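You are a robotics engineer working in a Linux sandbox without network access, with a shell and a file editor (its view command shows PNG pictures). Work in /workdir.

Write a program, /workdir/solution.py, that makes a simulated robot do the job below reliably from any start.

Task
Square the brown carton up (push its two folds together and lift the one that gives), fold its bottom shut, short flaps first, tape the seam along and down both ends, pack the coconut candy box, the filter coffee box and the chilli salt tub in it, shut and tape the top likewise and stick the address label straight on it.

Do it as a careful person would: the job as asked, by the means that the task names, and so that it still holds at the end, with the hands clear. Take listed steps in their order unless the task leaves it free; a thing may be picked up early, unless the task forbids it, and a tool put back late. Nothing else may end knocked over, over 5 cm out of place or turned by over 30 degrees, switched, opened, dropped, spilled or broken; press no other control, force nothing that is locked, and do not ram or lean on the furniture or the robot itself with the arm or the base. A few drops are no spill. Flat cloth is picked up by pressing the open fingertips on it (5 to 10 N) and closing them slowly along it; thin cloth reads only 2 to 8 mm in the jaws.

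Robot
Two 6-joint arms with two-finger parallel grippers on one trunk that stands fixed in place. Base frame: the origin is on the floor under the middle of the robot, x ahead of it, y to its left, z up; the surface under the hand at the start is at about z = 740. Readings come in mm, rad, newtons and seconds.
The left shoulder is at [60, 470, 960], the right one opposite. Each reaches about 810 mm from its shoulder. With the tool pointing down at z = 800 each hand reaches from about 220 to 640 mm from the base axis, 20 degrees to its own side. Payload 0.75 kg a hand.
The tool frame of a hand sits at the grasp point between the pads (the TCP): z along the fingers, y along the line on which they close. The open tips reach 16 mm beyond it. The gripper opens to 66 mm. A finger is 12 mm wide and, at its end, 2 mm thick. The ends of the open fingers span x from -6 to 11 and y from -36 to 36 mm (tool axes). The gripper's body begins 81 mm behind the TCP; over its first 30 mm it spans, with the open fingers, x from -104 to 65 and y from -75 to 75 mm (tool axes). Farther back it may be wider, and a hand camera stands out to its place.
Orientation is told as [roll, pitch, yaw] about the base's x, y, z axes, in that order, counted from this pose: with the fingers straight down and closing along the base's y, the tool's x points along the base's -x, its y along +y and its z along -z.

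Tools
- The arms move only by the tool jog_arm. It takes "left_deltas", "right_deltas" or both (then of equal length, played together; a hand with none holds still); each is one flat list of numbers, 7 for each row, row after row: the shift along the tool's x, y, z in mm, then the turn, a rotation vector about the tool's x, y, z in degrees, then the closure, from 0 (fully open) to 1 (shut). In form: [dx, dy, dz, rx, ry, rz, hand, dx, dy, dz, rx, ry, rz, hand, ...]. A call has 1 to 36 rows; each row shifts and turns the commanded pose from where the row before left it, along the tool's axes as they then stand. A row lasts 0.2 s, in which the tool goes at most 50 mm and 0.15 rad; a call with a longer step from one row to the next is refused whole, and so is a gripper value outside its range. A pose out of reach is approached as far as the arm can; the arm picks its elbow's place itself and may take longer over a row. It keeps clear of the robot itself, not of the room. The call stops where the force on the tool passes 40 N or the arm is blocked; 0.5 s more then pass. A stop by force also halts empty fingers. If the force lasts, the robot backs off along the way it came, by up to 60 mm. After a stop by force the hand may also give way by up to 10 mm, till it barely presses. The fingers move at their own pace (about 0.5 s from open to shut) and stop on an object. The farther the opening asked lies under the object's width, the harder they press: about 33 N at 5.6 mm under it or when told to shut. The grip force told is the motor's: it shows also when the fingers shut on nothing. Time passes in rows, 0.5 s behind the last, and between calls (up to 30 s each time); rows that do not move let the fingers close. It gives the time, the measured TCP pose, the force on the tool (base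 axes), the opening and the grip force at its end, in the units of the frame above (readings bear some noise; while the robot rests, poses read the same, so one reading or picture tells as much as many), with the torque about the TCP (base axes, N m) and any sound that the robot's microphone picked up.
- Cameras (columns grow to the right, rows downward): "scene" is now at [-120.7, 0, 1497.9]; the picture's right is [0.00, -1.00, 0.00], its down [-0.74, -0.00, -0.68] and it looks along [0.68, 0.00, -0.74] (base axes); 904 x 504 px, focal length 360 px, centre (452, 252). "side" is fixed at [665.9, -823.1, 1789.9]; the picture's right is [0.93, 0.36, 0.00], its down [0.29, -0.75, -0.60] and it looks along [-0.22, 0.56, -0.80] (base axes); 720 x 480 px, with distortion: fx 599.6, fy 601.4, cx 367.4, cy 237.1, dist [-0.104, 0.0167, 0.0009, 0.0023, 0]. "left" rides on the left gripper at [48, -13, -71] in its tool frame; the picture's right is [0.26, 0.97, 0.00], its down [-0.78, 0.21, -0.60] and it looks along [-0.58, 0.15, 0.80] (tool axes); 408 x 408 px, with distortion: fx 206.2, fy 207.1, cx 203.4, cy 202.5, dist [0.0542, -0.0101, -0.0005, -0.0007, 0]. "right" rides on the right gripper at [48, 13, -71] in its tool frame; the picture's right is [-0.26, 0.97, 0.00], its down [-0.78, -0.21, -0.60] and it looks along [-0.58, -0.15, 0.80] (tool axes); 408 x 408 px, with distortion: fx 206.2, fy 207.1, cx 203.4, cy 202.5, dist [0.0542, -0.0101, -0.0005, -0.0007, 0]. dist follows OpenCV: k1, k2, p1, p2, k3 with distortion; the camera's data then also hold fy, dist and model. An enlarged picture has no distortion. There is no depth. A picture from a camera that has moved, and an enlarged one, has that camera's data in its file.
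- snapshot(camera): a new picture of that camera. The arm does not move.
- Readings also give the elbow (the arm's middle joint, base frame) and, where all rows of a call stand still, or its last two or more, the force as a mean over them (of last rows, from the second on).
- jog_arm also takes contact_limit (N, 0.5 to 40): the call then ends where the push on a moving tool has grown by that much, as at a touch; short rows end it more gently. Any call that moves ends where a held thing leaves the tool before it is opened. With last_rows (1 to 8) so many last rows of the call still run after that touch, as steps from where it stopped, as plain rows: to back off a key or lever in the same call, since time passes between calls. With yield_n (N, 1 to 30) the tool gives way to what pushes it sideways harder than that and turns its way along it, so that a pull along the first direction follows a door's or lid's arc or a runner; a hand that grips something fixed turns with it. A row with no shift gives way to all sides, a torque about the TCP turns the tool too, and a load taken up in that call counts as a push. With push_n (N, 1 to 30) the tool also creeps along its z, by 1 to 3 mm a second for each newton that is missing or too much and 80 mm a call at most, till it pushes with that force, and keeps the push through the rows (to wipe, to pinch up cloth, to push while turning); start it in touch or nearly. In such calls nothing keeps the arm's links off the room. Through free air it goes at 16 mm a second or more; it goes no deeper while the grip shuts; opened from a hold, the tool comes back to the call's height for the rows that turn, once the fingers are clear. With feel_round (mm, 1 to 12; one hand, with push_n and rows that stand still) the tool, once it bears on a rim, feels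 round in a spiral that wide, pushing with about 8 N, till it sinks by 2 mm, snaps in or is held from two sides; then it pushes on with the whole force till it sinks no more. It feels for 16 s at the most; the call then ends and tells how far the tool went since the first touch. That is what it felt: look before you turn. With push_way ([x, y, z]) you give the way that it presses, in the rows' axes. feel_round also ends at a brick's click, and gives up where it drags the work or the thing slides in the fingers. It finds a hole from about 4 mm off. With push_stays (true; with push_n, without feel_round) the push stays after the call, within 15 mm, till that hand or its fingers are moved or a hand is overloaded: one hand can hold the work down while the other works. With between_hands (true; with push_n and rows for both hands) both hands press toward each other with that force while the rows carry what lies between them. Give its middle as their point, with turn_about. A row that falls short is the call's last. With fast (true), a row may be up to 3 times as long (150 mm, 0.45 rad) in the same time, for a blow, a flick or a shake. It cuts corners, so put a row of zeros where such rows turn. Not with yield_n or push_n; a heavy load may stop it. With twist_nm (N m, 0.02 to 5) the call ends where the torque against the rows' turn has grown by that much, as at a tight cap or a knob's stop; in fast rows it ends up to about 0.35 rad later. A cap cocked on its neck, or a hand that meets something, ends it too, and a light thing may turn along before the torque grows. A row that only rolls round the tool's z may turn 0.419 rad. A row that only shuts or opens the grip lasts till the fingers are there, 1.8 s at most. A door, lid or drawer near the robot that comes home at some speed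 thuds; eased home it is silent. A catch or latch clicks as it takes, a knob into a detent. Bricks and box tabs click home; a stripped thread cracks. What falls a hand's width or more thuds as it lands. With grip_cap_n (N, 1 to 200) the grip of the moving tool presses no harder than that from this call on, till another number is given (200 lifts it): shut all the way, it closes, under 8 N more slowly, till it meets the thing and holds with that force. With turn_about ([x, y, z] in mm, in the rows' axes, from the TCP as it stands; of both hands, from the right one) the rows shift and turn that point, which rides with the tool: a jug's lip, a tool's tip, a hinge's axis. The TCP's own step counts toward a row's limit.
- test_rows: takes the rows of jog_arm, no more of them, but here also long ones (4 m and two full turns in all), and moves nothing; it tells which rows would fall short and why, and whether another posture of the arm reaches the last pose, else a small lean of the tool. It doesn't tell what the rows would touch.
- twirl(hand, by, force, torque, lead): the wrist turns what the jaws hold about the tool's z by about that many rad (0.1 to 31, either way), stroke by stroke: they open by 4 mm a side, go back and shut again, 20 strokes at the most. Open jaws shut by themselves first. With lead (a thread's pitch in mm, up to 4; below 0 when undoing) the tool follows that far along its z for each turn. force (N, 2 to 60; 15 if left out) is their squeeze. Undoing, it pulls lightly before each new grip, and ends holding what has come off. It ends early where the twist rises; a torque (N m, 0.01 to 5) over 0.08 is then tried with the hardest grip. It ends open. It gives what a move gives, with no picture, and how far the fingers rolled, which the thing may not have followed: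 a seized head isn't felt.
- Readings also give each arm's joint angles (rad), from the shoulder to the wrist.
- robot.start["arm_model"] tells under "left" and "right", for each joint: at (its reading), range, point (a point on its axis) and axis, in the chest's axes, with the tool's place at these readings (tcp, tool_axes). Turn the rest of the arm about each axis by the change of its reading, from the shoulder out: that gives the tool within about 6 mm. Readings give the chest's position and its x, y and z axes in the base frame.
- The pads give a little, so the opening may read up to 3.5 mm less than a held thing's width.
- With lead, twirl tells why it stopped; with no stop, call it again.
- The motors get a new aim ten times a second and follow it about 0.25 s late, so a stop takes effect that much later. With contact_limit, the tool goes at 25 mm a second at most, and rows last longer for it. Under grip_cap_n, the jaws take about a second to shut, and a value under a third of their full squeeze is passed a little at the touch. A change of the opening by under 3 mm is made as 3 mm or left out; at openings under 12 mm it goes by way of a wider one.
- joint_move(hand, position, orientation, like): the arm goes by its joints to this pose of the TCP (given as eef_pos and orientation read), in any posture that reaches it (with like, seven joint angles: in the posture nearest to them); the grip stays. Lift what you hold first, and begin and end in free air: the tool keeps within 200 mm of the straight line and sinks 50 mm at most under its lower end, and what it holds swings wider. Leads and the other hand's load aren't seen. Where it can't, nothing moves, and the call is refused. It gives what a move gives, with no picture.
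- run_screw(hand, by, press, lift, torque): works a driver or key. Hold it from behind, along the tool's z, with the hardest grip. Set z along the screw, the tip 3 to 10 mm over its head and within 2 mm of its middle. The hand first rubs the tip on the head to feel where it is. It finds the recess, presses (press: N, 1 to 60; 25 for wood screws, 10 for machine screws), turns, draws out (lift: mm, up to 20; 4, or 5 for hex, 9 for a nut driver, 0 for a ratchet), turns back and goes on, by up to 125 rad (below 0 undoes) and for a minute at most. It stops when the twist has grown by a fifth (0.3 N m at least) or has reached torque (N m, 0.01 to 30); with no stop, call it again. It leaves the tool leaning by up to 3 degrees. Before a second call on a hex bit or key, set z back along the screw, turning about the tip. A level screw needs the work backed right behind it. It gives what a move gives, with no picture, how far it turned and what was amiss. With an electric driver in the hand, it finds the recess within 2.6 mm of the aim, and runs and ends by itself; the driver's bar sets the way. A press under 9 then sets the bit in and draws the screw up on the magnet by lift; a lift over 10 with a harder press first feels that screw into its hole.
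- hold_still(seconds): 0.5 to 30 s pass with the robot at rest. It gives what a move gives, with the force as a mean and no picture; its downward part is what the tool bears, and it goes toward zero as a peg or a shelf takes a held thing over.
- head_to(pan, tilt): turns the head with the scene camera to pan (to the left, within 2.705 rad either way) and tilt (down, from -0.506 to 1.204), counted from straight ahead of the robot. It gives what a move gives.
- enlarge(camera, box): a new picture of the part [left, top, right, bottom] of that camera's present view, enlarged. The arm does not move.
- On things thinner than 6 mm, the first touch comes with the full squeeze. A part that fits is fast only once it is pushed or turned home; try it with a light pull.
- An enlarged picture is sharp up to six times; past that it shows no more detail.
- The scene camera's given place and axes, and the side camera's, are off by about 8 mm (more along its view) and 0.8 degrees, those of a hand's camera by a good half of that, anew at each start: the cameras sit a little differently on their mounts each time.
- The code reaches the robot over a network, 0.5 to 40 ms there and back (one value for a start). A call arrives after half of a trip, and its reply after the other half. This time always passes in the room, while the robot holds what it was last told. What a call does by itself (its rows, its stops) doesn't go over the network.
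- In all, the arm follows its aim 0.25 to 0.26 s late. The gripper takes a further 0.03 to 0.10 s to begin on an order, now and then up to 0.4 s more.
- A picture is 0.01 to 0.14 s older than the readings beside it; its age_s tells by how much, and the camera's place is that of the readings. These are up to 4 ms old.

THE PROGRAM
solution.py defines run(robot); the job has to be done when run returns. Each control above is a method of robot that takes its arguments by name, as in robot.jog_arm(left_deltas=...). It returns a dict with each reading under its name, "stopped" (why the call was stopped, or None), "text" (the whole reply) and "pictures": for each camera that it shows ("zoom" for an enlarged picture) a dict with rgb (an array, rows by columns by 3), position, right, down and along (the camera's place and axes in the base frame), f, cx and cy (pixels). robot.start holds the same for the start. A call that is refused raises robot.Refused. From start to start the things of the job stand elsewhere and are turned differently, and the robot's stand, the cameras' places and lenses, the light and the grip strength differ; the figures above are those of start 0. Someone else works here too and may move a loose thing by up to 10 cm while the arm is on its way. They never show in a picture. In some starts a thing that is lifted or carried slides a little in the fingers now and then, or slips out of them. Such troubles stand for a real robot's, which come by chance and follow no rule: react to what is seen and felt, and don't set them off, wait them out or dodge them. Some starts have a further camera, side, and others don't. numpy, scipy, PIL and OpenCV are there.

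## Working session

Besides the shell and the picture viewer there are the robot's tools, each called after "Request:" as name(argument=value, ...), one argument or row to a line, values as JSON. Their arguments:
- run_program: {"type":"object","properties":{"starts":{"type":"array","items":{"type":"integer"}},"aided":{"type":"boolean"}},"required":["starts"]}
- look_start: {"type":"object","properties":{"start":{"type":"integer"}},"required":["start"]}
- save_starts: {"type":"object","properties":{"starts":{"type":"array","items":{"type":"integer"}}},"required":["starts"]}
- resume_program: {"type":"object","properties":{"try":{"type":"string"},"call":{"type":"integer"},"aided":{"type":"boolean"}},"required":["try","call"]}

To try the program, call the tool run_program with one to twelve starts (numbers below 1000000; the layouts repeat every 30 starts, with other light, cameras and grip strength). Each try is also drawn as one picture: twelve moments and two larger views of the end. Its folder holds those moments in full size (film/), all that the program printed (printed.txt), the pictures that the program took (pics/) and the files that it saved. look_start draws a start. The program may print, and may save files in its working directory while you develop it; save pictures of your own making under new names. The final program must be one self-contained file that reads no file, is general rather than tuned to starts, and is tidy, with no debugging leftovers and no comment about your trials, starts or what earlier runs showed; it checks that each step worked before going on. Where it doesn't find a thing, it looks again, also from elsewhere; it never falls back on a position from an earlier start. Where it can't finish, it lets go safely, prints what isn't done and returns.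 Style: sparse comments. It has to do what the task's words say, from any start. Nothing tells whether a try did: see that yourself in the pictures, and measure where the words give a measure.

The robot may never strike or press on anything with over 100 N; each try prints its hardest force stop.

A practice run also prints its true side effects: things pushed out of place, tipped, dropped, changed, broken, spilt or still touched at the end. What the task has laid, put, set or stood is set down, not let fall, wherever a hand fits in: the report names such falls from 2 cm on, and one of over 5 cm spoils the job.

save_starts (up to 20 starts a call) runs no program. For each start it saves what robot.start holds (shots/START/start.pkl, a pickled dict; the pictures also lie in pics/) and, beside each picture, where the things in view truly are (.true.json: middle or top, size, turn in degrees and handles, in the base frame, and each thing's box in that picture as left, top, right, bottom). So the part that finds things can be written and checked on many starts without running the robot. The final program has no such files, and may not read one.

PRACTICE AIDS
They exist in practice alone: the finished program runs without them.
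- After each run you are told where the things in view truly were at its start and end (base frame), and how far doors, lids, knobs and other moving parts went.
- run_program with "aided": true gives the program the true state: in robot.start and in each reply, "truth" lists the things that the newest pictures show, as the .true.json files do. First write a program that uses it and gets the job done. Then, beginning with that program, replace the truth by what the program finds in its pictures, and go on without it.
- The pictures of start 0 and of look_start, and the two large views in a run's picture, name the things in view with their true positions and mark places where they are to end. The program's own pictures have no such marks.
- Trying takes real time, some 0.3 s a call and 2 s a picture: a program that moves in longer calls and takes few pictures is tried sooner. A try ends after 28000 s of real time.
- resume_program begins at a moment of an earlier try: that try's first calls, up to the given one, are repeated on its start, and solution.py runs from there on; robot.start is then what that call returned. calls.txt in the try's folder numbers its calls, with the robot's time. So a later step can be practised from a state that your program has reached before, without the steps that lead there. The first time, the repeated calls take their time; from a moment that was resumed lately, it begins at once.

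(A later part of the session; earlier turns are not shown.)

```bash
cd /workdir && cat src/g_tape.py src/z_run.py dev/tail.py
```

```text
# ---------------------------------------------------------------- the tape gun

IN_LINE = frame(-X, Z)


def gun_in_hand(tilt, slip, across):
    """The gun's pose in the tool's axes."""
    R = Rx(1) @ Ry(tilt) @ IN_LINE
    return Pose(vec(across, 0, 6) + R @ (X * slip - GRIP), R)


def find_held_gun(sight, hand):
    def placed(*parts):
        return lambda *x: [hand.place(gun_in_hand(*x).place(points)) for points in parts]

    layer = placed(GUN_HANDLE, GUN_ROLL), ['card', 'red'], ['table', 'white']
    x, quality = sight.fit([layer], [(tilt, 0, -4) for tilt in range(-45, 31, 15)], (4, 6, 3), doubt=vec(90, 20, 4))
    print('held gun', x.round(1), round(quality, 2), gun_in_hand(*x).at(*ROLLER).round(1), end=' ')  # DEV
    if quality < .7 or abs(x[1]) > 45 or sight.share(placed(GUN_ROLL)(*x), 'card') < .15:
        raise Failed('the tape gun is not seen in the hand')
    return x


def see_held_gun(job):
    """Look at the hanging gun edge-on, and make its roller the working point."""
    rig, right = job.rig, job.right
    hand = Pose(*right.now[:2])
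    x = find_held_gun(rig.look(hand.at(0, 0, 100), 320), hand)
    job.gun = gun_in_hand(*x)
    right.load = job.gun.at(30, 0, 0), Z * 4.5
    print(gun_rel(job))  # DEV
    return x[0]


def see_gun(job, expected):
    if job.gun_left:
        return search(job.rig, lambda sight: find_gun(sight, expected), expected.P)
    return search(job.rig, find_fallen_gun, expected.P, 460)


def showing_gun(job, lean=0):
    P = vec(job.work[0], -490, TABLE + 290)
    return Way(P, Rz(heading(P - job.rig.wide.origin) + 90) @ Ry(-lean) @ DOWN, 0)


def tip_gun_over(job, gun):
    """Push the gun off its edge, towards its plate."""
    right, top = job.right, gun.at(35, 9, 24) + Z * 30
    R = aimed(heading(top - SHOULDER['right']), 80)
    path = [Way(top - gun.R[:, 2] * by + Z * up, R, 0) for by, up in ((-35, 100), (-35, 0), (60, 8), (60, 100))]
    right.enter(path)
    right.go(*path[1:], step=14)
    right.park()


def take_gun(job):
    """Lift the gun by its handle; its weight swings it down until it hangs in line with the fingers."""
    right = job.right
    right.withdraw()
    gun = see_gun(job, job.gun_home)
    if abs(gun.R[2, 2]) < .5:
        tip_gun_over(job, gun)
        gun = see_gun(job, gun)
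    right.work_with(ZERO)

    def way(ahead, up, lean=15, gap=58, twist=1.):
        """An upturned gun is taken with the hand turned round."""
        yaw, upturned, P = heading(gun.R[:, 0]), gun.R[2, 2] < 0, gun.at(*GRIP)
        outward = heading(P - SHOULDER['right'])
        turn = np.clip(wrap(yaw + 180 * upturned - outward), -168, 168)
        return Way(P + Rz(yaw) @ vec(ahead, 0, up), Rz(outward + turn * twist) @ Ry(lean if upturned else -lean) @ DOWN, gap)

    def lift():
        ways = [way(10, 80, 15, 0), way(0, 160, 8, 0), way(-20, 250, 0, 0)]
        return ways + [way(-20, 260, 0, 0, .5)] * bool(gun.R[2, 2] < 0 or abs(gun.yaw) > 80) + [showing_gun(job)]

    right.enter([way(0, 110), way(0, 0)] + lift())
    if job.gun_left:
        gun = see_gun(job, gun)
        if norm(gun.P - job.gun_left.P) > 15:
            job.gun_home = gun
        job.gun_left = gun
    right.go(way(0, 110), way(0, 40))
    right.go(way(0, 0), step=15)
    right.grip(0, grip_cap_n=200)
    if not 15 < right.gap < 28:
        right.grip(58)
        raise Failed('the handle of the tape gun is not in the fingers')
    job.gun, job.gun_left = gun_in_hand(0, 0, -4), None
    right.mind('tape gun')
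    right.load = Z * 60, Z * 3.5
    right.go(*lift(), step=20)
    lean = -see_held_gun(job) + 17
    for _ in range(3):
        right.go(showing_gun(job, lean), turn=.08, hold=2)
        right.go(showing_gun(job, 10), turn=.08, hold=1)
        if see_held_gun(job) > 9:
            break
        lean += 10
    right.work_with(job.gun.at(*ROLLER))


def put_gun_back(job):
    """Stand the gun on its nose and let it down about that."""
    right, home = job.right, job.gun_home
    tilt = heading(job.gun.R[::-2, 0])
    right.work_with(ZERO)

    def way(pitch, lean, up=0):
        P = home.at(141, -17, -29) + home.R @ Ry(pitch) @ vec(-235, 0, 29)
        return Way(P + Z * up, home.R @ Ry(-lean) @ DOWN, 0)

    right.go(way(70, tilt + 20, 70), way(70, tilt + 20, 20), turn=.1)
    right.load = Z * 60, Z * 3
    right.go(way(68, tilt + 20), way(50, 28), way(30, 20), way(15, 15), way(0, 15, -1), step=14)
    right.load = ZERO, ZERO
    print('laid', lags(job), truth_gun(job).P)  # DEV
    right.grip(50)
    job.gun = None
    right.shift(Z * 130, step=25)
    right.work_with(TIP)
    gun = search(job.rig, lambda sight: find_gun(sight, home), home.P)
    print('back', gun.P - home.P, gun.yaw - home.yaw)  # DEV
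    if norm(gun.P - home.P) > 35 or abs(wrap(gun.yaw - home.yaw)) > 20:
        raise Failed('the tape gun is not back in its place')
    job.gun_left = gun


def return_gun(job):
    """Fetch the gun if it has fallen, or was not seen back in its place."""
    if not job.gun_left:
        take_gun(job)
        put_gun_back(job)


# ---------------------------------------------------------------- taping

END = HALF_LENGTH + BOARD
ON_TOP, ON_END, DOWN_END = LID + 12.5, END + 12.5, LID - 66


def rolling(job, y, z, slant, x=0):
    """The roller at that place over the seam, with the gun slanting to the right."""
    box = job.box
    return Way(box.at(x + (-2, 0, -8, 6, -14, 12)[job.tries % 6], y, z), box.R @ Rx(slant) @ DOWN @ IN_LINE @ job.gun.R.T, 0)


def hover(job, *stations):
    job.right.go(*[rolling(job, *station) for station in stations], turn=.1)


def stroke(job, push, *stations):
    """Set the roller on at the first station with just that force, and roll it through the others."""
    rig, left, right = job.rig, job.left, job.right
    push, ways = job.box.R @ push, [rolling(job, *station) for station in stations]
    hold = left.goal
    braced = hold.pushing(hold.F - push * vec(.7, .7, 0))
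    trace(job, 'hover')  # DEV
    right.go(ways[0].moved(-14 * unit(push)), step=12)
    rig.both((braced, right.goal.pushing(push)), step=5)
    rig.settle(right)
    trace(job, 'on')  # DEV
    miss = right.goal.P - ways[0].P
    for way in ways[1:]: rig.both((braced, way.moved(miss).pushing(push)), step=10, turn=.08); trace(job, 'at')  # DEV
    rig.both(*[(braced, way.moved(miss).pushing(push)) for way in ways[1:]], step=10, turn=.08)  # FINAL
    rig.both((hold, ways[-1].moved(-10 * unit(push))), step=12)


def bare_spots(sight, box, spots):
    """Those of the spots (y, z) on the seam's line that look no different from the card beside them."""
    def tint(y, z, xs):
        return sight.tint(box.place(cuboid(xs, (y,), (z,))))

    print([round(norm(tint(*spot, range(-9, 10, 2)) - tint(*spot, [*range(-62, -40, 2), *range(42, 64, 2)])), 2) for spot in spots])  # DEV
    return [spot for spot in spots
            if norm(tint(*spot, range(-9, 10, 2)) - tint(*spot, [*range(-62, -40, 2), *range(42, 64, 2)])) < .07]


def seam_is_bare(job):
    return len(bare_spots(job.rig.look(job.box.at(0, 0, LID), 260), job.box, [(y, LID) for y in range(-45, 20, 10)])) > 3


def tack(job):
    """A first piece of tape keeps the long flaps down."""
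    hover(job, (-240, ON_TOP + 10, 30), (-130, ON_TOP + 40, 40), (0, ON_TOP + 18, 40, 3))
    stroke(job, -Z * 8, (0, ON_TOP, 40, 3), (-70, ON_TOP, 40, 3))
    hover(job, (-220, ON_TOP + 50, 40))
    if seam_is_bare(job):
        raise Failed('the tape has not taken')


def holding(box, x, height=0):
    return Way(box.at(x, 50, LID + height), box.R @ aimed(-42, 35), 0)


def hold_down(job, x):
    """The left fingertips press on the top, x from the seam."""
    left, box = job.left, job.box
    left.go(Way(left.goal.P), Way(left.goal.P + Z * 10), holding(box, x, 20), step=20)
    left.go(holding(box, x, 4), holding(box, x, 4).pushing(-Z * 20), step=10)
    job.rig.settle(left)


def run_tape(job):
    """Up the left end, along the seam and down the right end, where the blade cuts."""
    left, box = job.left, job.box
    left.withdraw()
    left.enter([holding(box, -54, 30).backed(60), holding(box, -54), holding(box, 0)])
    hold_down(job, -54)
    hover(job, (-110, ON_TOP + 45, 38), (ON_END + 22, ON_TOP + 25, 25), (ON_END + 18, LID - 20, 12), (ON_END + 12, DOWN_END, 3))
    stroke(job, -Y * 6, (ON_END - 10, DOWN_END, 3), (ON_END - 10, LID + 6, 8))
    hover(job, (ON_END + 5, ON_TOP + 20, 15), (60, ON_TOP + 18, 25, 2))
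    stroke(job, -Z * 8, (60, ON_TOP, 25, 2), (95, ON_TOP, 25, 2), (-END - 25, ON_TOP, 30, 7))
    hover(job, (-ON_END - 40, ON_TOP + 5, 45), (-ON_END - 25, LID - 20, 64))
    hold_down(job, 0)
    stroke(job, Y * 7, *[(-ON_END - 4, LID - depth, slant) for depth, slant in ((20, 64), (5, 64), (56, 64), (56, 42))])
    hover(job, (-ON_END - 120, DOWN_END + 30, 30))
    trace(job, 'off')  # DEV
    left.withdraw()


def clear_gun(job):
    """From wherever the roller is, take the gun up and to the right of the carton."""
    right, box = job.right, job.box
    _, y, z = (right.now.P - box.P) @ box.R
    if right.point[2] > 100 and y > -ON_END - 60:
        aside = 20 * np.sign(y) * (z < LID + 8)
        right.go(right.now.moved(box.R @ vec(0, aside, 10)), rolling(job, y + aside, ON_TOP + 40, 25 if y > 0 else 40),
                 rolling(job, -220, ON_TOP + 50, 40), step=20)


def check_tape(job):
    rig, box = job.rig, job.box
    views = at_ends(Pose(box.at(0, 0, LID + 10), box.R), END + 80, 32, 0, OPEN)
    rig.enter([raised(views, 40), views])
    rig.both(views)
    box = see_box(job, SHUT)
    bare = bare_spots(rig.look(box.at(0, 0, LID), 260), box, [(y, LID) for y in range(-104, 105, 13)])
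    for arm in rig.arms:
        bare += bare_spots(arm.look(), box, [(END * arm.outward[1], LID - depth) for depth in (12, 23, 34, 45)])
    return bare


def tape(job):
    if not job.taped:
        hold_flaps(job)
        see_box(job, SHUT)
        if not job.gun: take_gun(job); mark(job, 'gun')  # DEV
        take_gun(job)  # FINAL
        if seam_is_bare(job):
            tack(job)
        run_tape(job)
        job.taped = True
        put_gun_back(job)
    bare, job.taped = check_tape(job), False
    if bare:
        raise Failed('the tape does not cover the seam and both ends')


def turn_over(job):
    """Squeeze the end walls at the carton's balance and roll it upright."""
    rig, start = job.rig, see_box(job, SHUT)
    end = vec(*job.work[:2], UPRIGHT)
    first, high, last = INVERTED - 10, INVERTED + 45, UPRIGHT + 10

    def held(u, z, dip, reach=112):
        P = start.P + (end - start.P) * u
        return at_ends(Pose(vec(*P[:2], z), Rz(start.yaw * (1 - u))), reach, dip, 180 - 180 * u)

    carry = [held(0, first + 30, -8)] + [held(u, high, 14 * u - 7) for u in np.linspace(0, 1, 13)[1:-1]] + [held(1, INVERTED, 7)]
    away = held(1, last + 70, 30, 190)
    rig.enter([held(0, high, -20, 190), held(0, first, -20, 140)] + carry + [held(1, last, 30), away])
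    unmoved(job, SHUT)
    rig.both(held(0, first + 10, -20, 150), held(0, first, -20, 130))
    rig.both(held(0, first, -20), squeezing(held(0, first, -20), 16), step=10, hold=1)
    print('squeeze', lags(job), truth_box(job))  # DEV
    rig.both(squeezing(carry[0], 16), step=10)
    print('lifted', lags(job), truth_box(job))  # DEV
    rig.both(*[squeezing(pair, 16) for pair in carry[1:]], step=20, turn=.1)
    print('rolled', lags(job), truth_box(job))  # DEV
    rig.both(*[squeezing(held(1, last + up, dip), 16) for up, dip in ((32, 13), (12, 23), (-4, 30))], step=12, hold=1)
    print('down', lags(job), truth_box(job))  # DEV
    rig.both(held(1, last - 2, 30), held(1, last + 2, 30, 125), step=8)
    rig.both(away)
    job.box, job.folded = Pose(end, np.eye(3)), False
    see_box(job, STRAIGHT)


# ---------------------------------------------------------------- the job

STEPS = [('finding the things', survey, 2), ('squaring the carton up', square_up, 5), ('standing it bottom up', stand, 3),
         ('folding the bottom shut', shut, 4), ('taping the bottom', tape, 6), ('putting the tape gun down', return_gun, 4),
         ('turning the carton upright', turn_over, 3), ('packing the goods', pack, 8), ('folding the top shut', shut, 4),
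         ('taping the top', tape, 6), ('sticking the label on', stick_label, 4), ('putting the tape gun back', return_gun, 4)]


def let_go(job):
    """Put the tape gun down if it is in the hand, and park both arms."""
    for _ in range(3):
        try:
            if job.gun and job.right.held:
                clear_gun(job)
                put_gun_back(job)
            job.gun = None
            return job.rig.withdraw()
        except Failed as failure:
            print('While letting go:', failure)


def attempt(job, name, step, tries):
    tries = min(tries, TRIES)  # DEV
    for job.tries in range(tries):
        try:
            step(job)
            return True
        except Failed as failure:
            print(f'Trouble {name}: {failure}.')
            trouble(job, failure)  # DEV
            let_go(job)
    return False


def run(robot):
    job = Job(Rig(robot))
    begin(job)  # DEV
    for done, step in enumerate(STEPS):
        if done < job.done: continue  # DEV
        if done >= LAST: return  # DEV
        if not attempt(job, *step):
            print('Not done:', ', '.join(name for name, _, _ in STEPS[done:]) + '.')
            return
        job.done = done + 1; mark(job, step[1].__name__)  # DEV
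    print('The carton is packed, taped and labelled.')


# ================================================================ DEV
import pickle, glob, time, traceback
from PIL import Image
np.set_printoptions(linewidth=200, formatter={'float': lambda v: f'{v:.4g}' if abs(v) > .005 else '0'})
TRUTH = {}
LAST = 99
TRIES = 3
_call = Rig.call
def _counted(self, tool, **k):
    self.n = getattr(self, 'n', 0) + 1
    r = _call(self, tool, **k)
    self.t = r.get('time', getattr(self, 't', 0))
    for t in r.get('truth') or []: TRUTH[t['name'].replace('brown carton ', '')] = t
    if r.get('stopped'): print('STOP', self.n, r['stopped'][:130])
    if 'as far as the arm can' in r.get('text', ''): print('SHORT', self.n, r['text'].split('as far as the arm can')[1][:100])
    for l in r.get('text', '').split('\n'):
        if 'heard' in l.lower(): self.heard = getattr(self, 'heard', []) + [l[7:70]]
    for h in SHOULDER:
        if h + '_wrist_force' in r: getattr(self, h).F = vec(*r[h + '_wrist_force'])
    return r
Rig.call = _counted
def truth(job):
    if 'truth' in job.rig.robot.start: job.rig.call('snapshot', camera='scene')
    return TRUTH
def truth_lying(job):
    T = truth(job)
    if 'brown carton' not in T: return ''
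    c = T['brown carton']; return f"| true {c['centre']} {c['yaw'] + 90} tilt {c['tilt']} wall {T['left wall']['now']}"
def truth_box(job):
    T = truth(job)
    if not {'brown carton', 'left wall', 'right wall'} <= set(T): return ''
    c = T['brown carton']; P = (vec(*T['left wall']['centre']) + vec(*T['right wall']['centre'])) / 2
    f = lambda e: [round(T.get(f'{n} {e} flap', {'now': -99})['now']) for n in ('back', 'left', 'front', 'right')]
    return f"| true {P.round()} {wrap(c['yaw'] + 90, 180)} tilt {c['tilt']} wall {T['left wall']['now']} bot {f('bottom')} top {f('top')}"
def lags(job):
    h = getattr(job.rig, 'heard', []); job.rig.heard = []
    return ' '.join(f"{a.side[0]} {(a.now.P - a.goal.P).round()} F{a.F.round()} w{a.gap:.0f}" for a in job.rig.arms) + (f' {h}' if h else '')
def compare(job):
    T = truth(job); out = []
    for n, p in [(g.name, p) for g, p in job.goods.items()] + [('red tape gun', job.gun_home), ('address label', job.label)]:
        if n in T: out.append(f"{n.split()[1]} {(p.P - T[n]['centre'])[:2].round(1)} {wrap(heading(p.R[:, 0]) - T[n]['yaw'], 90):.1f}")
    print('errors', *out, 'work', job.work)
def shot(job, name, P=None, size=420, side=True):
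    P = vec(380, -220, 840) if P is None else P
    Image.fromarray(job.rig.look(P, size).rgb).save(name + 'c.png')
    c = SIDE.get('c')
    if c and side:
        s = Sight(dict(c, rgb=None), np.zeros(6)); u = s.project(P); h = vec(1.5, 1) * size * s.scale(P) / 2
        box = np.r_[np.maximum(u - h, 0), np.minimum(u + h, (720, 480))]
        Image.fromarray(job.rig.call('enlarge', camera='side', box=[int(v) for v in box])['pictures']['zoom']['rgb']).save(name + 'i.png')
SIDE = {}
def plain(v):
    if isinstance(v, Pose): return ('@pose', v.P, v.R)
    if isinstance(v, Way): return ('@way', *v)
    if isinstance(v, Good): return ('@good', *v)
    if isinstance(v, Sight): return ('@sight', dict(v.picture, rgb=v.rgb[..., :0]))
    if isinstance(v, list): return [plain(x) for x in v]
    if isinstance(v, dict): return {plain(k): plain(x) for k, x in v.items()}
    return v
def unplain(v):
    if isinstance(v, tuple) and v and isinstance(v[0], str):
        if v[0] == '@pose': return Pose(*v[1:])
        if v[0] == '@way': return Way(*v[1:])
        if v[0] == '@good': return Good(*v[1:])
        if v[0] == '@sight': return Sight(v[1], np.zeros(6))
    if isinstance(v, list): return [unplain(x) for x in v]
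    if isinstance(v, dict): return {unplain(k): unplain(x) for k, x in v.items()}
    return v
def objs(job): return job, job.rig, job.left, job.right
def mark(job, name):
    job.rig.wait(.5)
    st = [plain({k: v for k, v in o.__dict__.items() if k not in ('rig', 'robot', 'left', 'right', 'arms')}) for o in objs(job)]
    with open('state2.pkl', 'ab') as f: pickle.dump((job.rig.t, np.r_[job.left.motors, job.right.motors], st, TRUTH, SIDE), f)
    print('MARK', name, job.rig.n, 't', round(job.rig.t))
def restore(job):
    import os
    t = job.rig.robot.start['time']; key = np.r_[job.left.motors, job.right.motors]; found = []
    for fn in sorted(glob.glob('../*_' + os.getcwd().split('_')[-1] + '/state2.pkl'), reverse=True)[:12]:
        with open(fn, 'rb') as f:
            while True:
                try: t1, k1, st, T, S = pickle.load(f)
                except EOFError: break
                found.append((abs(t1 - t) / (300 + t * 2) + np.abs(k1 - key).max(), fn, t1, st, T, S))
    d, fn, t1, st, T, S = min(found, key=lambda o: o[0])
    print('RESTORED', fn, round(d, 3), t1, t)
    if d > .12: raise SystemExit('NOT RESTORED')
    for o, d in zip(objs(job), st): o.__dict__.update({k: v for k, v in unplain(d).items() if k not in ('motors', 'told', 'gap', 'n')})
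    job.packed = job.packed or []; TRUTH.update(T); SIDE.update(S); job.rig.wide.correct(job.rig.camera_error)
    job.rig.n = [s['n'] for s in st if 'n' in s][0]
def begin(job):
    robot = job.rig.robot; job.done = 0
    if robot.start['time'] > 0: restore(job)
    elif 'side' in robot.start['pictures']: SIDE['c'] = dict(robot.start['pictures']['side'], rgb=None)
def trouble(job, e):
    print('  FAILED call', job.rig.n, 't', round(job.rig.t), lags(job), truth_box(job), [f'{l.name}:{l.lineno}' for l in traceback.extract_tb(e.__traceback__)[2:5]]); shot(job, f'fail{job.rig.n}')
import builtins
def print(*a, **k):
    with open('log.txt', 'a') as f: builtins.print(*a, **k, file=f)
    if a and str(a[0]).startswith(('Trouble', 'Not done', 'The carton is', 'While')): builtins.print(*a, **k)
IN_LINE_ = frame(-X, Z)
def truth_gun(job):
    T = truth(job)
    if 'red tape gun' not in T: return None
    g = T['red tape gun']; C = vec(*g['centre']); H = vec(*g['handles'][0]); R1 = job.right.now.R @ IN_LINE_ if C[2] > 800 else Rz(g['yaw'])
    def res(w):
        R = rot(w) @ R1; hx = math.hypot(R[0, 0], R[1, 0])
        return np.r_[(R @ vec(-93.2, -17, 0) - (H - C)) / .5, (math.acos(np.clip(R[2, 2], -1, 1)) / DEG - g['tilt']) / .4, hx * wrap(heading(R[:, 0]) - g['yaw']) / .4, w / .3]
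    return Pose(C, rot(least_squares(res, np.ones(3) * .01).x) @ R1)
def gun_rel(job):
    G = truth_gun(job)
    if G is None: return ''
    w = job.right.now; p = w.P - w.R @ job.right.point
    return f'| true roller in tool {(w.R.T @ (G.at(140, -50, 0) - p)).round(1)} turn {(rotvec(w.R.T @ G.R @ IN_LINE_.T) / DEG).round(1)}'
def roller(job):
    G = truth_gun(job); T = TRUTH
    if G is None: return lags(job)
    c = T['brown carton']; R = Rz(wrap(c['yaw'] + 90, 180)); P = (vec(*T['left wall']['centre']) + vec(*T['right wall']['centre'])) / 2
    h = getattr(job.rig, 'heard', []); job.rig.heard = []; M = R.T @ G.R
    return f"{(R.T @ (G.at(140, -50, 0) - P)).round()} psi {math.atan2(M[1, 0], -M[2, 0]) / DEG:.0f} tilt {M[0, 0] / DEG:.0f} F{job.right.F.round()} box {(P - job.box.P).round()} {h or ''}"
def truth_good(job, good, pose):
    T = truth(job)
    if good.name not in T: return ''
    g = T[good.name]
    return f"| good {(pose.R.T @ (vec(*g['centre']) - pose.P)).round()} yaw {wrap(g['yaw'] - pose.yaw, 180):.0f} tilt {g.get('tilt')}"
def truth_label(job, pose):
    g = truth(job).get('address label')
    return g and f"| label {(pose.R.T @ (vec(*g['centre']) - pose.P)).round()} yaw {wrap(g['yaw'] + 90 - pose.yaw, 180):.0f} tilt {g.get('tilt')}"
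_arm_init = Arm.__init__
def _init(self, rig, side, reply):
    _arm_init(self, rig, side, reply if side in reply['pictures'] else dict(reply, pictures={side: {'rgb': np.random.randint(0, 255, (9, 9, 3))}}))
Arm.__init__ = _init
def trace(job, what):
    r = job.right; b = job.box
    print(what, 'aim', ((r.goal.P - b.P) @ b.R).round(), 'lag', ((r.now.P - r.goal.P) @ b.R).round(), f'w{r.gap:.0f}', 'true', roller(job))
```

```bash
cd /workdir && cat src/e_erect.py src/f_close.py
```

```text
# ---------------------------------------------------------------- squaring the carton up

CRACKED, SQUARE = 10, 80


def see_lying(job, corners, free=(0, 1, 2, 3)):
    guess = [np.r_[job.lying[:3], corner, 0] for corner in corners]
    job.lying = find_lying(job.rig.look(vec(job.lying[0], job.lying[1] - 40, TABLE + 60), 420), guess, list(free))
    print('lying', job.lying.round(1), truth_lying(job))  # DEV
    return Pose(vec(*job.lying[:2], TABLE), Rz(job.lying[2])), job.lying[3]


def at_folds(flat, force, angle, lean, radius=164):
    """The left fingertips at the left fold, the right ones at the right fold when its wall has risen by that angle."""
    anchor, P = flat.at(0, 113, 0), flat.at(0, -110 - radius * cos(angle), 1 + radius * sin(angle))
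    return (Way(anchor, flat.R @ frame(vec(0, -sin(24), -cos(24)), -X), 0, flat.R @ vec(0, -force, -6)),
            Way(P, flat.R @ aimed(90, 90 - lean), 0, unit(anchor - P) * force))


def beside_folds(flat, by, z):
    return [Way(w.P + flat.R @ vec(0, by * s, z), w.R, 0) for w, s in zip(at_folds(flat, 0, 0, 28), (1, -1))]


def roomiest_place(job):
    def worth(P):
        flat = Pose(P, np.eye(3))
        outline = flat.place(cuboid(range(-131, 132, 26), (113, -274), (5,)))
        leaning = flat.place(cuboid(range(-131, 132, 26), (113,), (0,)))
        hands = *beside_folds(flat, 12, 0), chock(flat, 0, 12), chock(flat, 91), chock(flat, 91, 30, 1), *at_ends(Pose(P + Z * 127, flat.R), 130, 5, -90)
        room = clearance(np.vstack([outline, *[leaning + (Y + Z) * d for d in (30, 60, 80)], *map(hand_points, hands)]), obstacles(job))
        return min(room, 20) - abs(P[1] + 130) / 20 - abs(P[0] - job.work[0] - 10) / 10

    xs = np.arange(max(335, job.edge + 80), 425, 10)
    return max((vec(x, y, TABLE) for x in xs for y in range(-220, -59, 5)), key=worth)


def make_room(job):
    """Slide the flat carton, under two fingertips, to where both folds can be got at."""
    rig, goal = job.rig, roomiest_place(job)
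    print('goal', goal, [round(clearance(hand_points(w), obstacles(job))) for w in beside_folds(Pose(goal, np.eye(3)), 12, 0)])  # DEV

    def presses(pose, heights=(TABLE + 16,) * 2, force=ZERO):
        dip = np.interp(pose.P[1], (-200, -80), (52, 78))
        return (Way(pose.at(0, 80, heights[0] - TABLE), pose.R @ aimed(-60, dip), 0, force),
                Way(pose.at(0, -225, heights[1] - TABLE), pose.R @ aimed(45, 88), 0, force))

    for attempt in range(4):
        flat = see_flat(job)
        print('flat', job.lying.round(1), truth_lying(job))  # DEV
        if norm(flat.P - goal) < 12 + 6 * attempt and abs(flat.yaw) < 4 + 2 * attempt:
            return
        stations = [Pose(flat.P + (goal - flat.P) * u, Rz(flat.yaw * (1 - u))) for u in np.linspace(0, 1, 5)]
        drag = unit(goal - flat.P) * 2.5
        rig.enter([raised(presses(flat), 95)] + [presses(station) for station in stations])
        rig.both(raised(presses(flat), 30))
        if norm(see_flat(job).P - flat.P) < 15:
            rig.both(presses(flat), presses(flat, force=-Z * 9), step=12)
            rig.settle(*rig.arms)
            heights = [arm.goal.P[2] for arm in rig.arms]
            print('settled', vec(*heights) - TABLE, lags(job))  # DEV
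            rig.both(*[presses(station, heights, drag - Z * 9) for station in stations], step=12, turn=.05, hold=1)
            rig.both(raised(presses(stations[-1]), 10), step=15)
        rig.withdraw()
    raise Failed('the flat carton did not slide')


def crack(job):
    """Push the two folds together and lift the right one until the walls have parted."""
    rig, left = job.rig, job.left
    flat = see_flat(job)

    def pairs(*stages):
        return [at_folds(flat, *stage) for stage in stages]

    rig.enter([beside_folds(flat, 14, 130), beside_folds(flat, 14, 0), *pairs((0, 12, 4), (0, 66, 15))])
    rig.both(beside_folds(flat, 14, 45))
    if norm(see_flat(job).P - flat.P) > 8:
        raise Failed('the carton has been moved')
    rig.both(beside_folds(flat, 14, 12), step=15)
    if not job.touches:
        touch_table(job)
        rig.both([Way(arm.now.P + Z * 3) for arm in rig.arms])
        flat = see_flat(job)
    rig.both(beside_folds(flat, 12, 2.5), beside_folds(flat, -2, 2), *pairs((10, 0, 28)), step=4)
    print('pushed', lags(job))  # DEV
    rig.both(*pairs((10, 12, 28)), step=10)
    for sweep in range(6):
        rig.both(*pairs(*[(16 + 2 * sweep, 12, lean) for lean in np.linspace(30, 4, 16)[::1 - sweep % 2 * 2]]), turn=.05)
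        print('sweep', sweep, lags(job))  # DEV
        if left.now.P[1] < left.goal.P[1] - 18:
            break
        if see_lying(job, (2, 8, 15), range(5))[1] > 8:
            rig.both(*pairs((12, 25, 15), (8, 40, 15), (6, 55, 15), (5, 66, 15)), step=15, hold=8)
            print('top', lags(job), truth_lying(job))  # DEV
            rig.both(*pairs((5, 55, 15), (4, 40, 15), (3, 28, 15), (0, 24, 15, 185)), step=15)
            job.right.shift(flat.R @ vec(0, -20, 30))
            if see_lying(job, (2, 20, 35, 50))[1] < CRACKED:
                raise Failed('the carton fell flat again')
            return
    rig.both(*pairs((5, 0, 28)), beside_folds(flat, 14, 10), step=10)
    raise Failed('the folds did not give')


def notch(wall, angle, beyond=0, push=0, down=0):
    """The right hand astride the raised fold, pushing it towards the left fold and down.

    The fingers open as the corner does, for their tips would not slide on it.
    """
    fold = wall.at(0, -113 - (160 + beyond) * cos(angle), 6 + (160 + beyond) * sin(angle))
    slope = max(angle, 58)
    upper, lower = wall.R @ Y * 42, wall.R @ vec(0, cos(slope), -sin(slope)) * 22
    R = frame(np.cross(upper - lower, wall.R @ X), wall.R @ -X)
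    return Way(fold + (upper + lower) / 2, R, norm(upper - lower), unit(wall.at(0, HALF_LENGTH, 0) - fold) * push - Z * down)


def chock(wall, angle, away=0, up=0, push=0):
    """The left fingertips behind the left fold, leaning out of the way of its wall."""
    z = np.interp(angle, (62, 91), (1.5, 12))
    return Way(wall.at(0, 117 + away, z + up), wall.R @ aimed(-90, min(70, 147 - angle)) @ Rz(180), 40,
               wall.R @ vec(0, 1, .6 * (angle < 65)) * -push)


def square(job):
    """Raise the wall well past upright and keep it there a while, so that it springs back to square."""
    rig, left, right = job.rig, job.left, job.right
    rig.withdraw()
    wall, corner = see_lying(job, (job.lying[3],))
    first = notch(wall, corner, 4)
    near = chock(wall, corner, 12, 14), first.moved(wall.R @ vec(0, -30, 15))
    rise = [(chock(wall, angle, push=push), notch(wall, angle, 0, push, down)) for angle, push, down in (
        (30, 10, 0), (42, 8, 0), (52, 6, 0), (62, 5, 1), (72, 5, 2), (82, 5, 2), (91, 5, 3), (91, 5, 14)) if angle > corner]
    upright = chock(wall, 91, 30, 1), notch(wall, 100, 0, 2, 15)
    over = [notch(wall, angle, 0, 1, down) for angle, down in ((112, 12), (124, 9), (136, 7))]
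    back = [notch(wall, *stage).opened(62) for stage in ((122, 6), (110, 11), (95, 20), (85, 35), (75, 70))]
    rig.enter([raised(near, 80)] + rise + [upright])
    if norm(see_lying(job, (corner,))[0].P - wall.P) > 8:
        raise Failed('the carton has been moved')
    rig.both(near)
    rig.both((chock(wall, corner, 10, 2), first), (chock(wall, corner, push=3), first), step=7)
    rig.both(*rise[:-4], step=12) if rise[:-4] else 0  # DEV
    print('half', lags(job), truth_lying(job))  # DEV
    rise = rise[-4:]  # DEV
    rig.both(*rise, step=12)
    print('risen', lags(job), truth_lying(job))  # DEV
    rig.both(upright, step=12)
    print('upright', lags(job), truth_lying(job))  # DEV
    left.go(chock(wall, 91, 45, 40), chock(wall, 91, 110, 110), step=20)
    left.park()
    right.go(over[0], step=12)
    print('past', lags(job))  # DEV
    if see_lying(job, (40, 70, 90, 112))[1] > 100:
        right.go(*over[1:], step=12)
        rig.wait(8)
        print('over', lags(job), truth_lying(job))  # DEV
        right.go(*back[:2], step=15)
    right.go(*back[2:], step=15)
    if see_lying(job, (25, 45, 75, 90, 105))[1] < SQUARE:
        raise Failed('the carton is not square')


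def square_up(job):
    if not job.tries or see_lying(job, (2, 20, 45, 70, 95))[1] < CRACKED:
        make_room(job)
        crack(job)
    if job.lying[3] < SQUARE:
        square(job)


# ---------------------------------------------------------------- standing and turning the carton

INVERTED, UPRIGHT = TABLE + LONG_HINGE + FLAP, TABLE + LONG_HINGE + BOARD


def see_box(job, upper, corner=90):
    """Where the standing carton is; job.box holds the guess, `upper` the folds of its upper flaps."""
    z = job.box.P[2]
    lower = STRAIGHT if z == INVERTED else SHUT

    def shape(x, y, yaw, angle=corner):
        return Pose(vec(x, y, z), Rz(yaw)).place(carton_shape(angle, upper, lower))

    def find(sight):
        count = 3 if corner else 4
        starts = [(*job.box.P[:2] + d, job.box.yaw, 90)[:count] for d in ((0, 0), (40, 0), (-40, 0), (0, 40), (0, -40))]
        x, quality = sight.fit([(shape, ['card'], ['table'])], starts, (8, 8, 4, 4)[:count], doubt=vec(40, 40, 5, 9)[:count])
        print('box', x.round(1), round(quality, 2), round(sight.explained(shape(*x), 'card'), 2), truth_box(job))  # DEV
        if quality < .88 or sight.explained(shape(*x), 'card') < .8:
            raise Failed('the standing carton is not seen')
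        return x

    x = search(job.rig, find, job.box.P + Z * 20, 440)
    job.box = Pose(vec(*x[:2], z), Rz(x[2]))
    return job.box


def unmoved(job, upper):
    before = job.box
    box = see_box(job, upper)
    if norm(box.P - before.P) > 10 or abs(box.yaw - before.yaw) > 5:
        raise Failed('the carton has been moved')


def at_ends(pose, reach, dip, roll, gap=58):
    """Both hands before the end walls; roll turns them about the carton's length."""
    return tuple(Way(pose.at(0, s * reach, 0), pose.R @ Ry(roll) @ aimed(-90 * s, dip), gap) for s in (1, -1))


def squeezing(pair, force):
    towards = unit(pair[1].P - pair[0].P) * force
    return pair[0].pushing(towards), pair[1].pushing(-towards)


def set_back(job, upper):
    """Slide the standing carton to the work place, between both hands."""
    rig, box = job.rig, job.box
    dip, z = (5, INVERTED) if box.P[2] == INVERTED else (30, UPRIGHT + 8)

    def held(u, reach=112, up=0, lead=ZERO):
        P = box.P + (job.work - box.P) * u + lead
        return at_ends(Pose(vec(*P[:2], z + up), Rz(box.yaw * (1 - u))), reach, dip, 0)

    carry = [held(0), held(0, up=8), held(.5, up=8), held(1, up=8)]
    rig.withdraw()
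    rig.enter([held(0, 170, 80), held(0, 135)] + carry + [held(1, 170, 70)])
    unmoved(job, upper)
    rig.both(held(0, 135, 5))
    rig.both(held(0), *[squeezing(pair, 14) for pair in carry], step=10, turn=.06)
    job.box, lead = Pose(vec(*job.work[:2], box.P[2]), np.eye(3)), ZERO
    for _ in range(4):
        miss = (job.work - see_box(job, upper).P) * vec(1, 1, 0)
        print('set back', lead, lags(job))  # DEV
        if norm(miss) < 7 or norm(lead + miss) > 60:
            break
        lead = lead + miss * .7
        rig.both(squeezing(held(1, 112, 8, lead), 14), step=6)
    rig.both(squeezing(held(1, up=-3), 14), held(1, up=-3), held(1, 128, -2), step=10)
    rig.both(held(1, 170, 70))
    rig.park()


def centred(job, upper):
    """Where the standing carton is, after setting it back if it was off the work place."""
    box, leeway = see_box(job, upper), .6 if job.tries else 1
    if norm(box.P[:2] - job.work[:2]) < 20 * leeway and abs(box.yaw) < 8 * leeway:
        return box
    set_back(job, upper)
    return see_box(job, upper)


def stand(job):
    """Squeeze the end walls and roll the carton on to its top flaps."""
    rig = job.rig
    wall, corner = see_lying(job, (job.lying[3],))
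    start = wall.at(0, -127 * cos(corner), 127)
    end = vec(job.work[0] + 44, job.work[1], INVERTED)

    def held(u, reach=112, up=0, skew=5):
        return at_ends(Pose(start + (end - start) * u + Z * up, Rz(wall.yaw * (1 - u))), reach, skew, 90 * u - 90)

    carry = [held(0, up=60)] + [held(u, up=90) for u in np.linspace(0, 1, 7)[1:]]
    rig.withdraw()
    rig.enter([held(0, 170, 110, 18), held(0, 140)] + carry + [held(1, 170, 40)])
    if norm(see_lying(job, (corner,))[0].P - wall.P) > 10:
        raise Failed('the carton has been moved')
    rig.both(held(0, 145, 20), held(0, 130))
    rig.both(held(0), squeezing(held(0), 16), step=10, hold=1)
    print('squeeze', lags(job), truth_box(job))  # DEV
    rig.both(*[squeezing(pair, 16) for pair in carry], step=20, turn=.1)
    print('rolled', lags(job), truth_box(job))  # DEV
    rig.both(squeezing(held(1, up=-6), 16), step=10, hold=1)
    print('down', lags(job), truth_box(job))  # DEV
    rig.both(held(1, up=-6), held(1, 125, -6), step=8)
    rig.both(held(1, 190, 60))
    job.box = Pose(vec(*job.work[:2], INVERTED), np.eye(3))
    see_box(job, STRAIGHT, None)


# ---------------------------------------------------------------- folding the flaps

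LID = LONG_HINGE + BOARD


def on_flap(box, out, angle, radius, aside=ZERO):
    """A point on the outside of the upper flap whose wall faces `out`."""
    hinge = out * vec(HALF_WIDTH, HALF_LENGTH, 0) + Z * (LONG_HINGE if out[0] else SHORT_HINGE)
    return box.at(*hinge + (Z * cos(angle) - out * sin(angle)) * radius + (out * cos(angle) + Z * sin(angle)) * BOARD + aside)


def fold_short_flaps(job):
    rig, box = job.rig, job.box

    def pair(angle, radius, force=0):
        dip = 20 + max(0, angle - 20) / 4
        return tuple(Way(on_flap(box, Y * s, angle, radius), box.R @ aimed(-90 * s, dip), 60,
                         box.R @ vec(0, s * cos(angle), sin(angle)) * -force) for s in (1, -1))

    fold = [pair(0, 62), pair(20, 62, 3), pair(40, 62, 3), pair(60, 50, 3), pair(80, 50, 3), pair(100, 50, 3)]
    rig.enter([pair(-45, 95), pair(-15, 65)] + fold)
    unmoved(job, STRAIGHT)
    rig.both(pair(-15, 65))
    rig.both(*fold, step=12)
    rig.wait(3)
    print('shorts', lags(job), truth_box(job))  # DEV
    short = max(arm.now.P[2] - arm.goal.P[2] for arm in rig.arms)
    rig.both(pair(70, 50), pair(30, 62), pair(-20, 80), step=20)
    if short > 12:
        raise Failed('the short flaps did not go down')


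def crease(job):
    """Pinch the right short flap against its wall, so that it stays level by itself."""
    right, box = job.right, job.box

    def way(lean, depth, inside, gap=OPEN):
        return Way(box.at(0, inside - HALF_LENGTH - 1, SHORT_HINGE - depth), box.R @ frame(vec(0, sin(lean), -cos(lean)), -X), gap)

    down = [way(5, -95, 25), way(5, -45, 25), way(5, 0, 22), way(15, 20, 20), way(20, 32, 16, 60)]
    right.enter(down)
    right.go(*down[1:], step=14)
    right.go(way(20, 32, 12, 40), way(20, 32, 12, 18), hold=3)
    job.rig.wait(5)
    print('crease', lags(job), truth_box(job))  # DEV
    pinched = right.gap
    right.go(way(20, 32, 16), hold=2)
    right.go(*down[-2::-1], step=20)
    if pinched > 28:
        raise Failed('the short flap did not crease')


def holding_flaps(box, height=0):
    return Way(box.at(0, 78, LID + height), box.R @ aimed(-90, 30), OPEN)


def fold_long_flaps(job):
    """The left hand, astride the near flap, keeps the left short flap level until the far flap lies on it."""
    rig, left, right, box = job.rig, job.left, job.right, job.box

    def astride(y, z, gap=56):
        return Way(box.at(-68, y, SHORT_HINGE + z), box.R @ aimed(-90, 25), gap)

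    def far(angle, radius, force=0):
        return Way(on_flap(box, X, angle, radius, Y * 20), box.R @ aimed(110, 46), 0,
                   box.R @ vec(cos(angle), 0, sin(angle)) * -force)

    def near(angle, radius, force=0):
        return Way(on_flap(box, -X, angle, radius, Y * 78 + X * OPEN / 2), box.R @ aimed(-90, 30), OPEN,
                   box.R @ vec(-cos(angle), 0, sin(angle)) * -force)

    fold = [(0, 66, 0), (15, 66, 5), (40, 62, 5), (65, 54, 5), (90, 47, 8)]
    right.enter([far(-20, 110), far(-20, 72)] + [far(*f) for f in fold])
    pin = astride(76, 0, 40)
    left.go(astride(150, 70), astride(80, 62))
    left.go(astride(76, 0), pin, pin.pushing(-Z * 12), step=12, hold=1)
    print('pin', lags(job), truth_box(job))  # DEV
    right.go(far(-20, 72))
    rig.both(*[(pin.pushing(box.R @ X * force * cos(angle) - Z * 12), far(angle, radius, force))
               for angle, radius, force in fold], step=12, hold=1)
    print('far', lags(job), truth_box(job))  # DEV
    if right.now.P[2] - right.goal.P[2] > 12:
        right.go(far(40, 66), far(-5, 75), far(-20, 110), step=15)
        left.go(pin, astride(76, 30, 44), astride(78, 66, 44), astride(150, 70), step=15)
        raise Failed('the far long flap did not go down')
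    left.go(pin, astride(76, 30, 44), astride(78, 66, 44), step=15)
    job.folded = True
    rig.both(*[(near(angle, radius, force), far(*fold[-1]).pushing(box.R @ X * -force * cos(angle) - Z * 10))
               for angle, radius, force in fold], step=12, hold=1)
    print('near', lags(job), truth_box(job))  # DEV
    left.go(holding_flaps(box).pushing(-Z * 14))
    right.go(far(*fold[-1][:2]), far(60, 70), far(60, 70).moved(vec(0, -140, 50)))
    print('held', lags(job), truth_box(job))  # DEV


def hold_flaps(job):
    """Press both long flaps down from above, unless the left hand is on them already."""
    left = job.left
    if left.parked:
        box = centred(job, (70, 90, 70, 90))
        left.enter([holding_flaps(box, 80).moved(Y * 100), holding_flaps(box, 70), holding_flaps(box)])
        left.go(holding_flaps(box, 70))
        left.go(holding_flaps(box), holding_flaps(box).pushing(-Z * 14), step=10, hold=1)
    if left.now.P[2] - left.goal.P[2] > 10:
        raise Failed('the long flaps do not lie flat')


def shut(job):
    if not job.folded:
        centred(job, STRAIGHT)
        fold_short_flaps(job)
        see_box(job, (0, 55, 0, 55))
        crease(job)
        see_box(job, (0, 55, 0, 90))
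        fold_long_flaps(job)
    hold_flaps(job)
```

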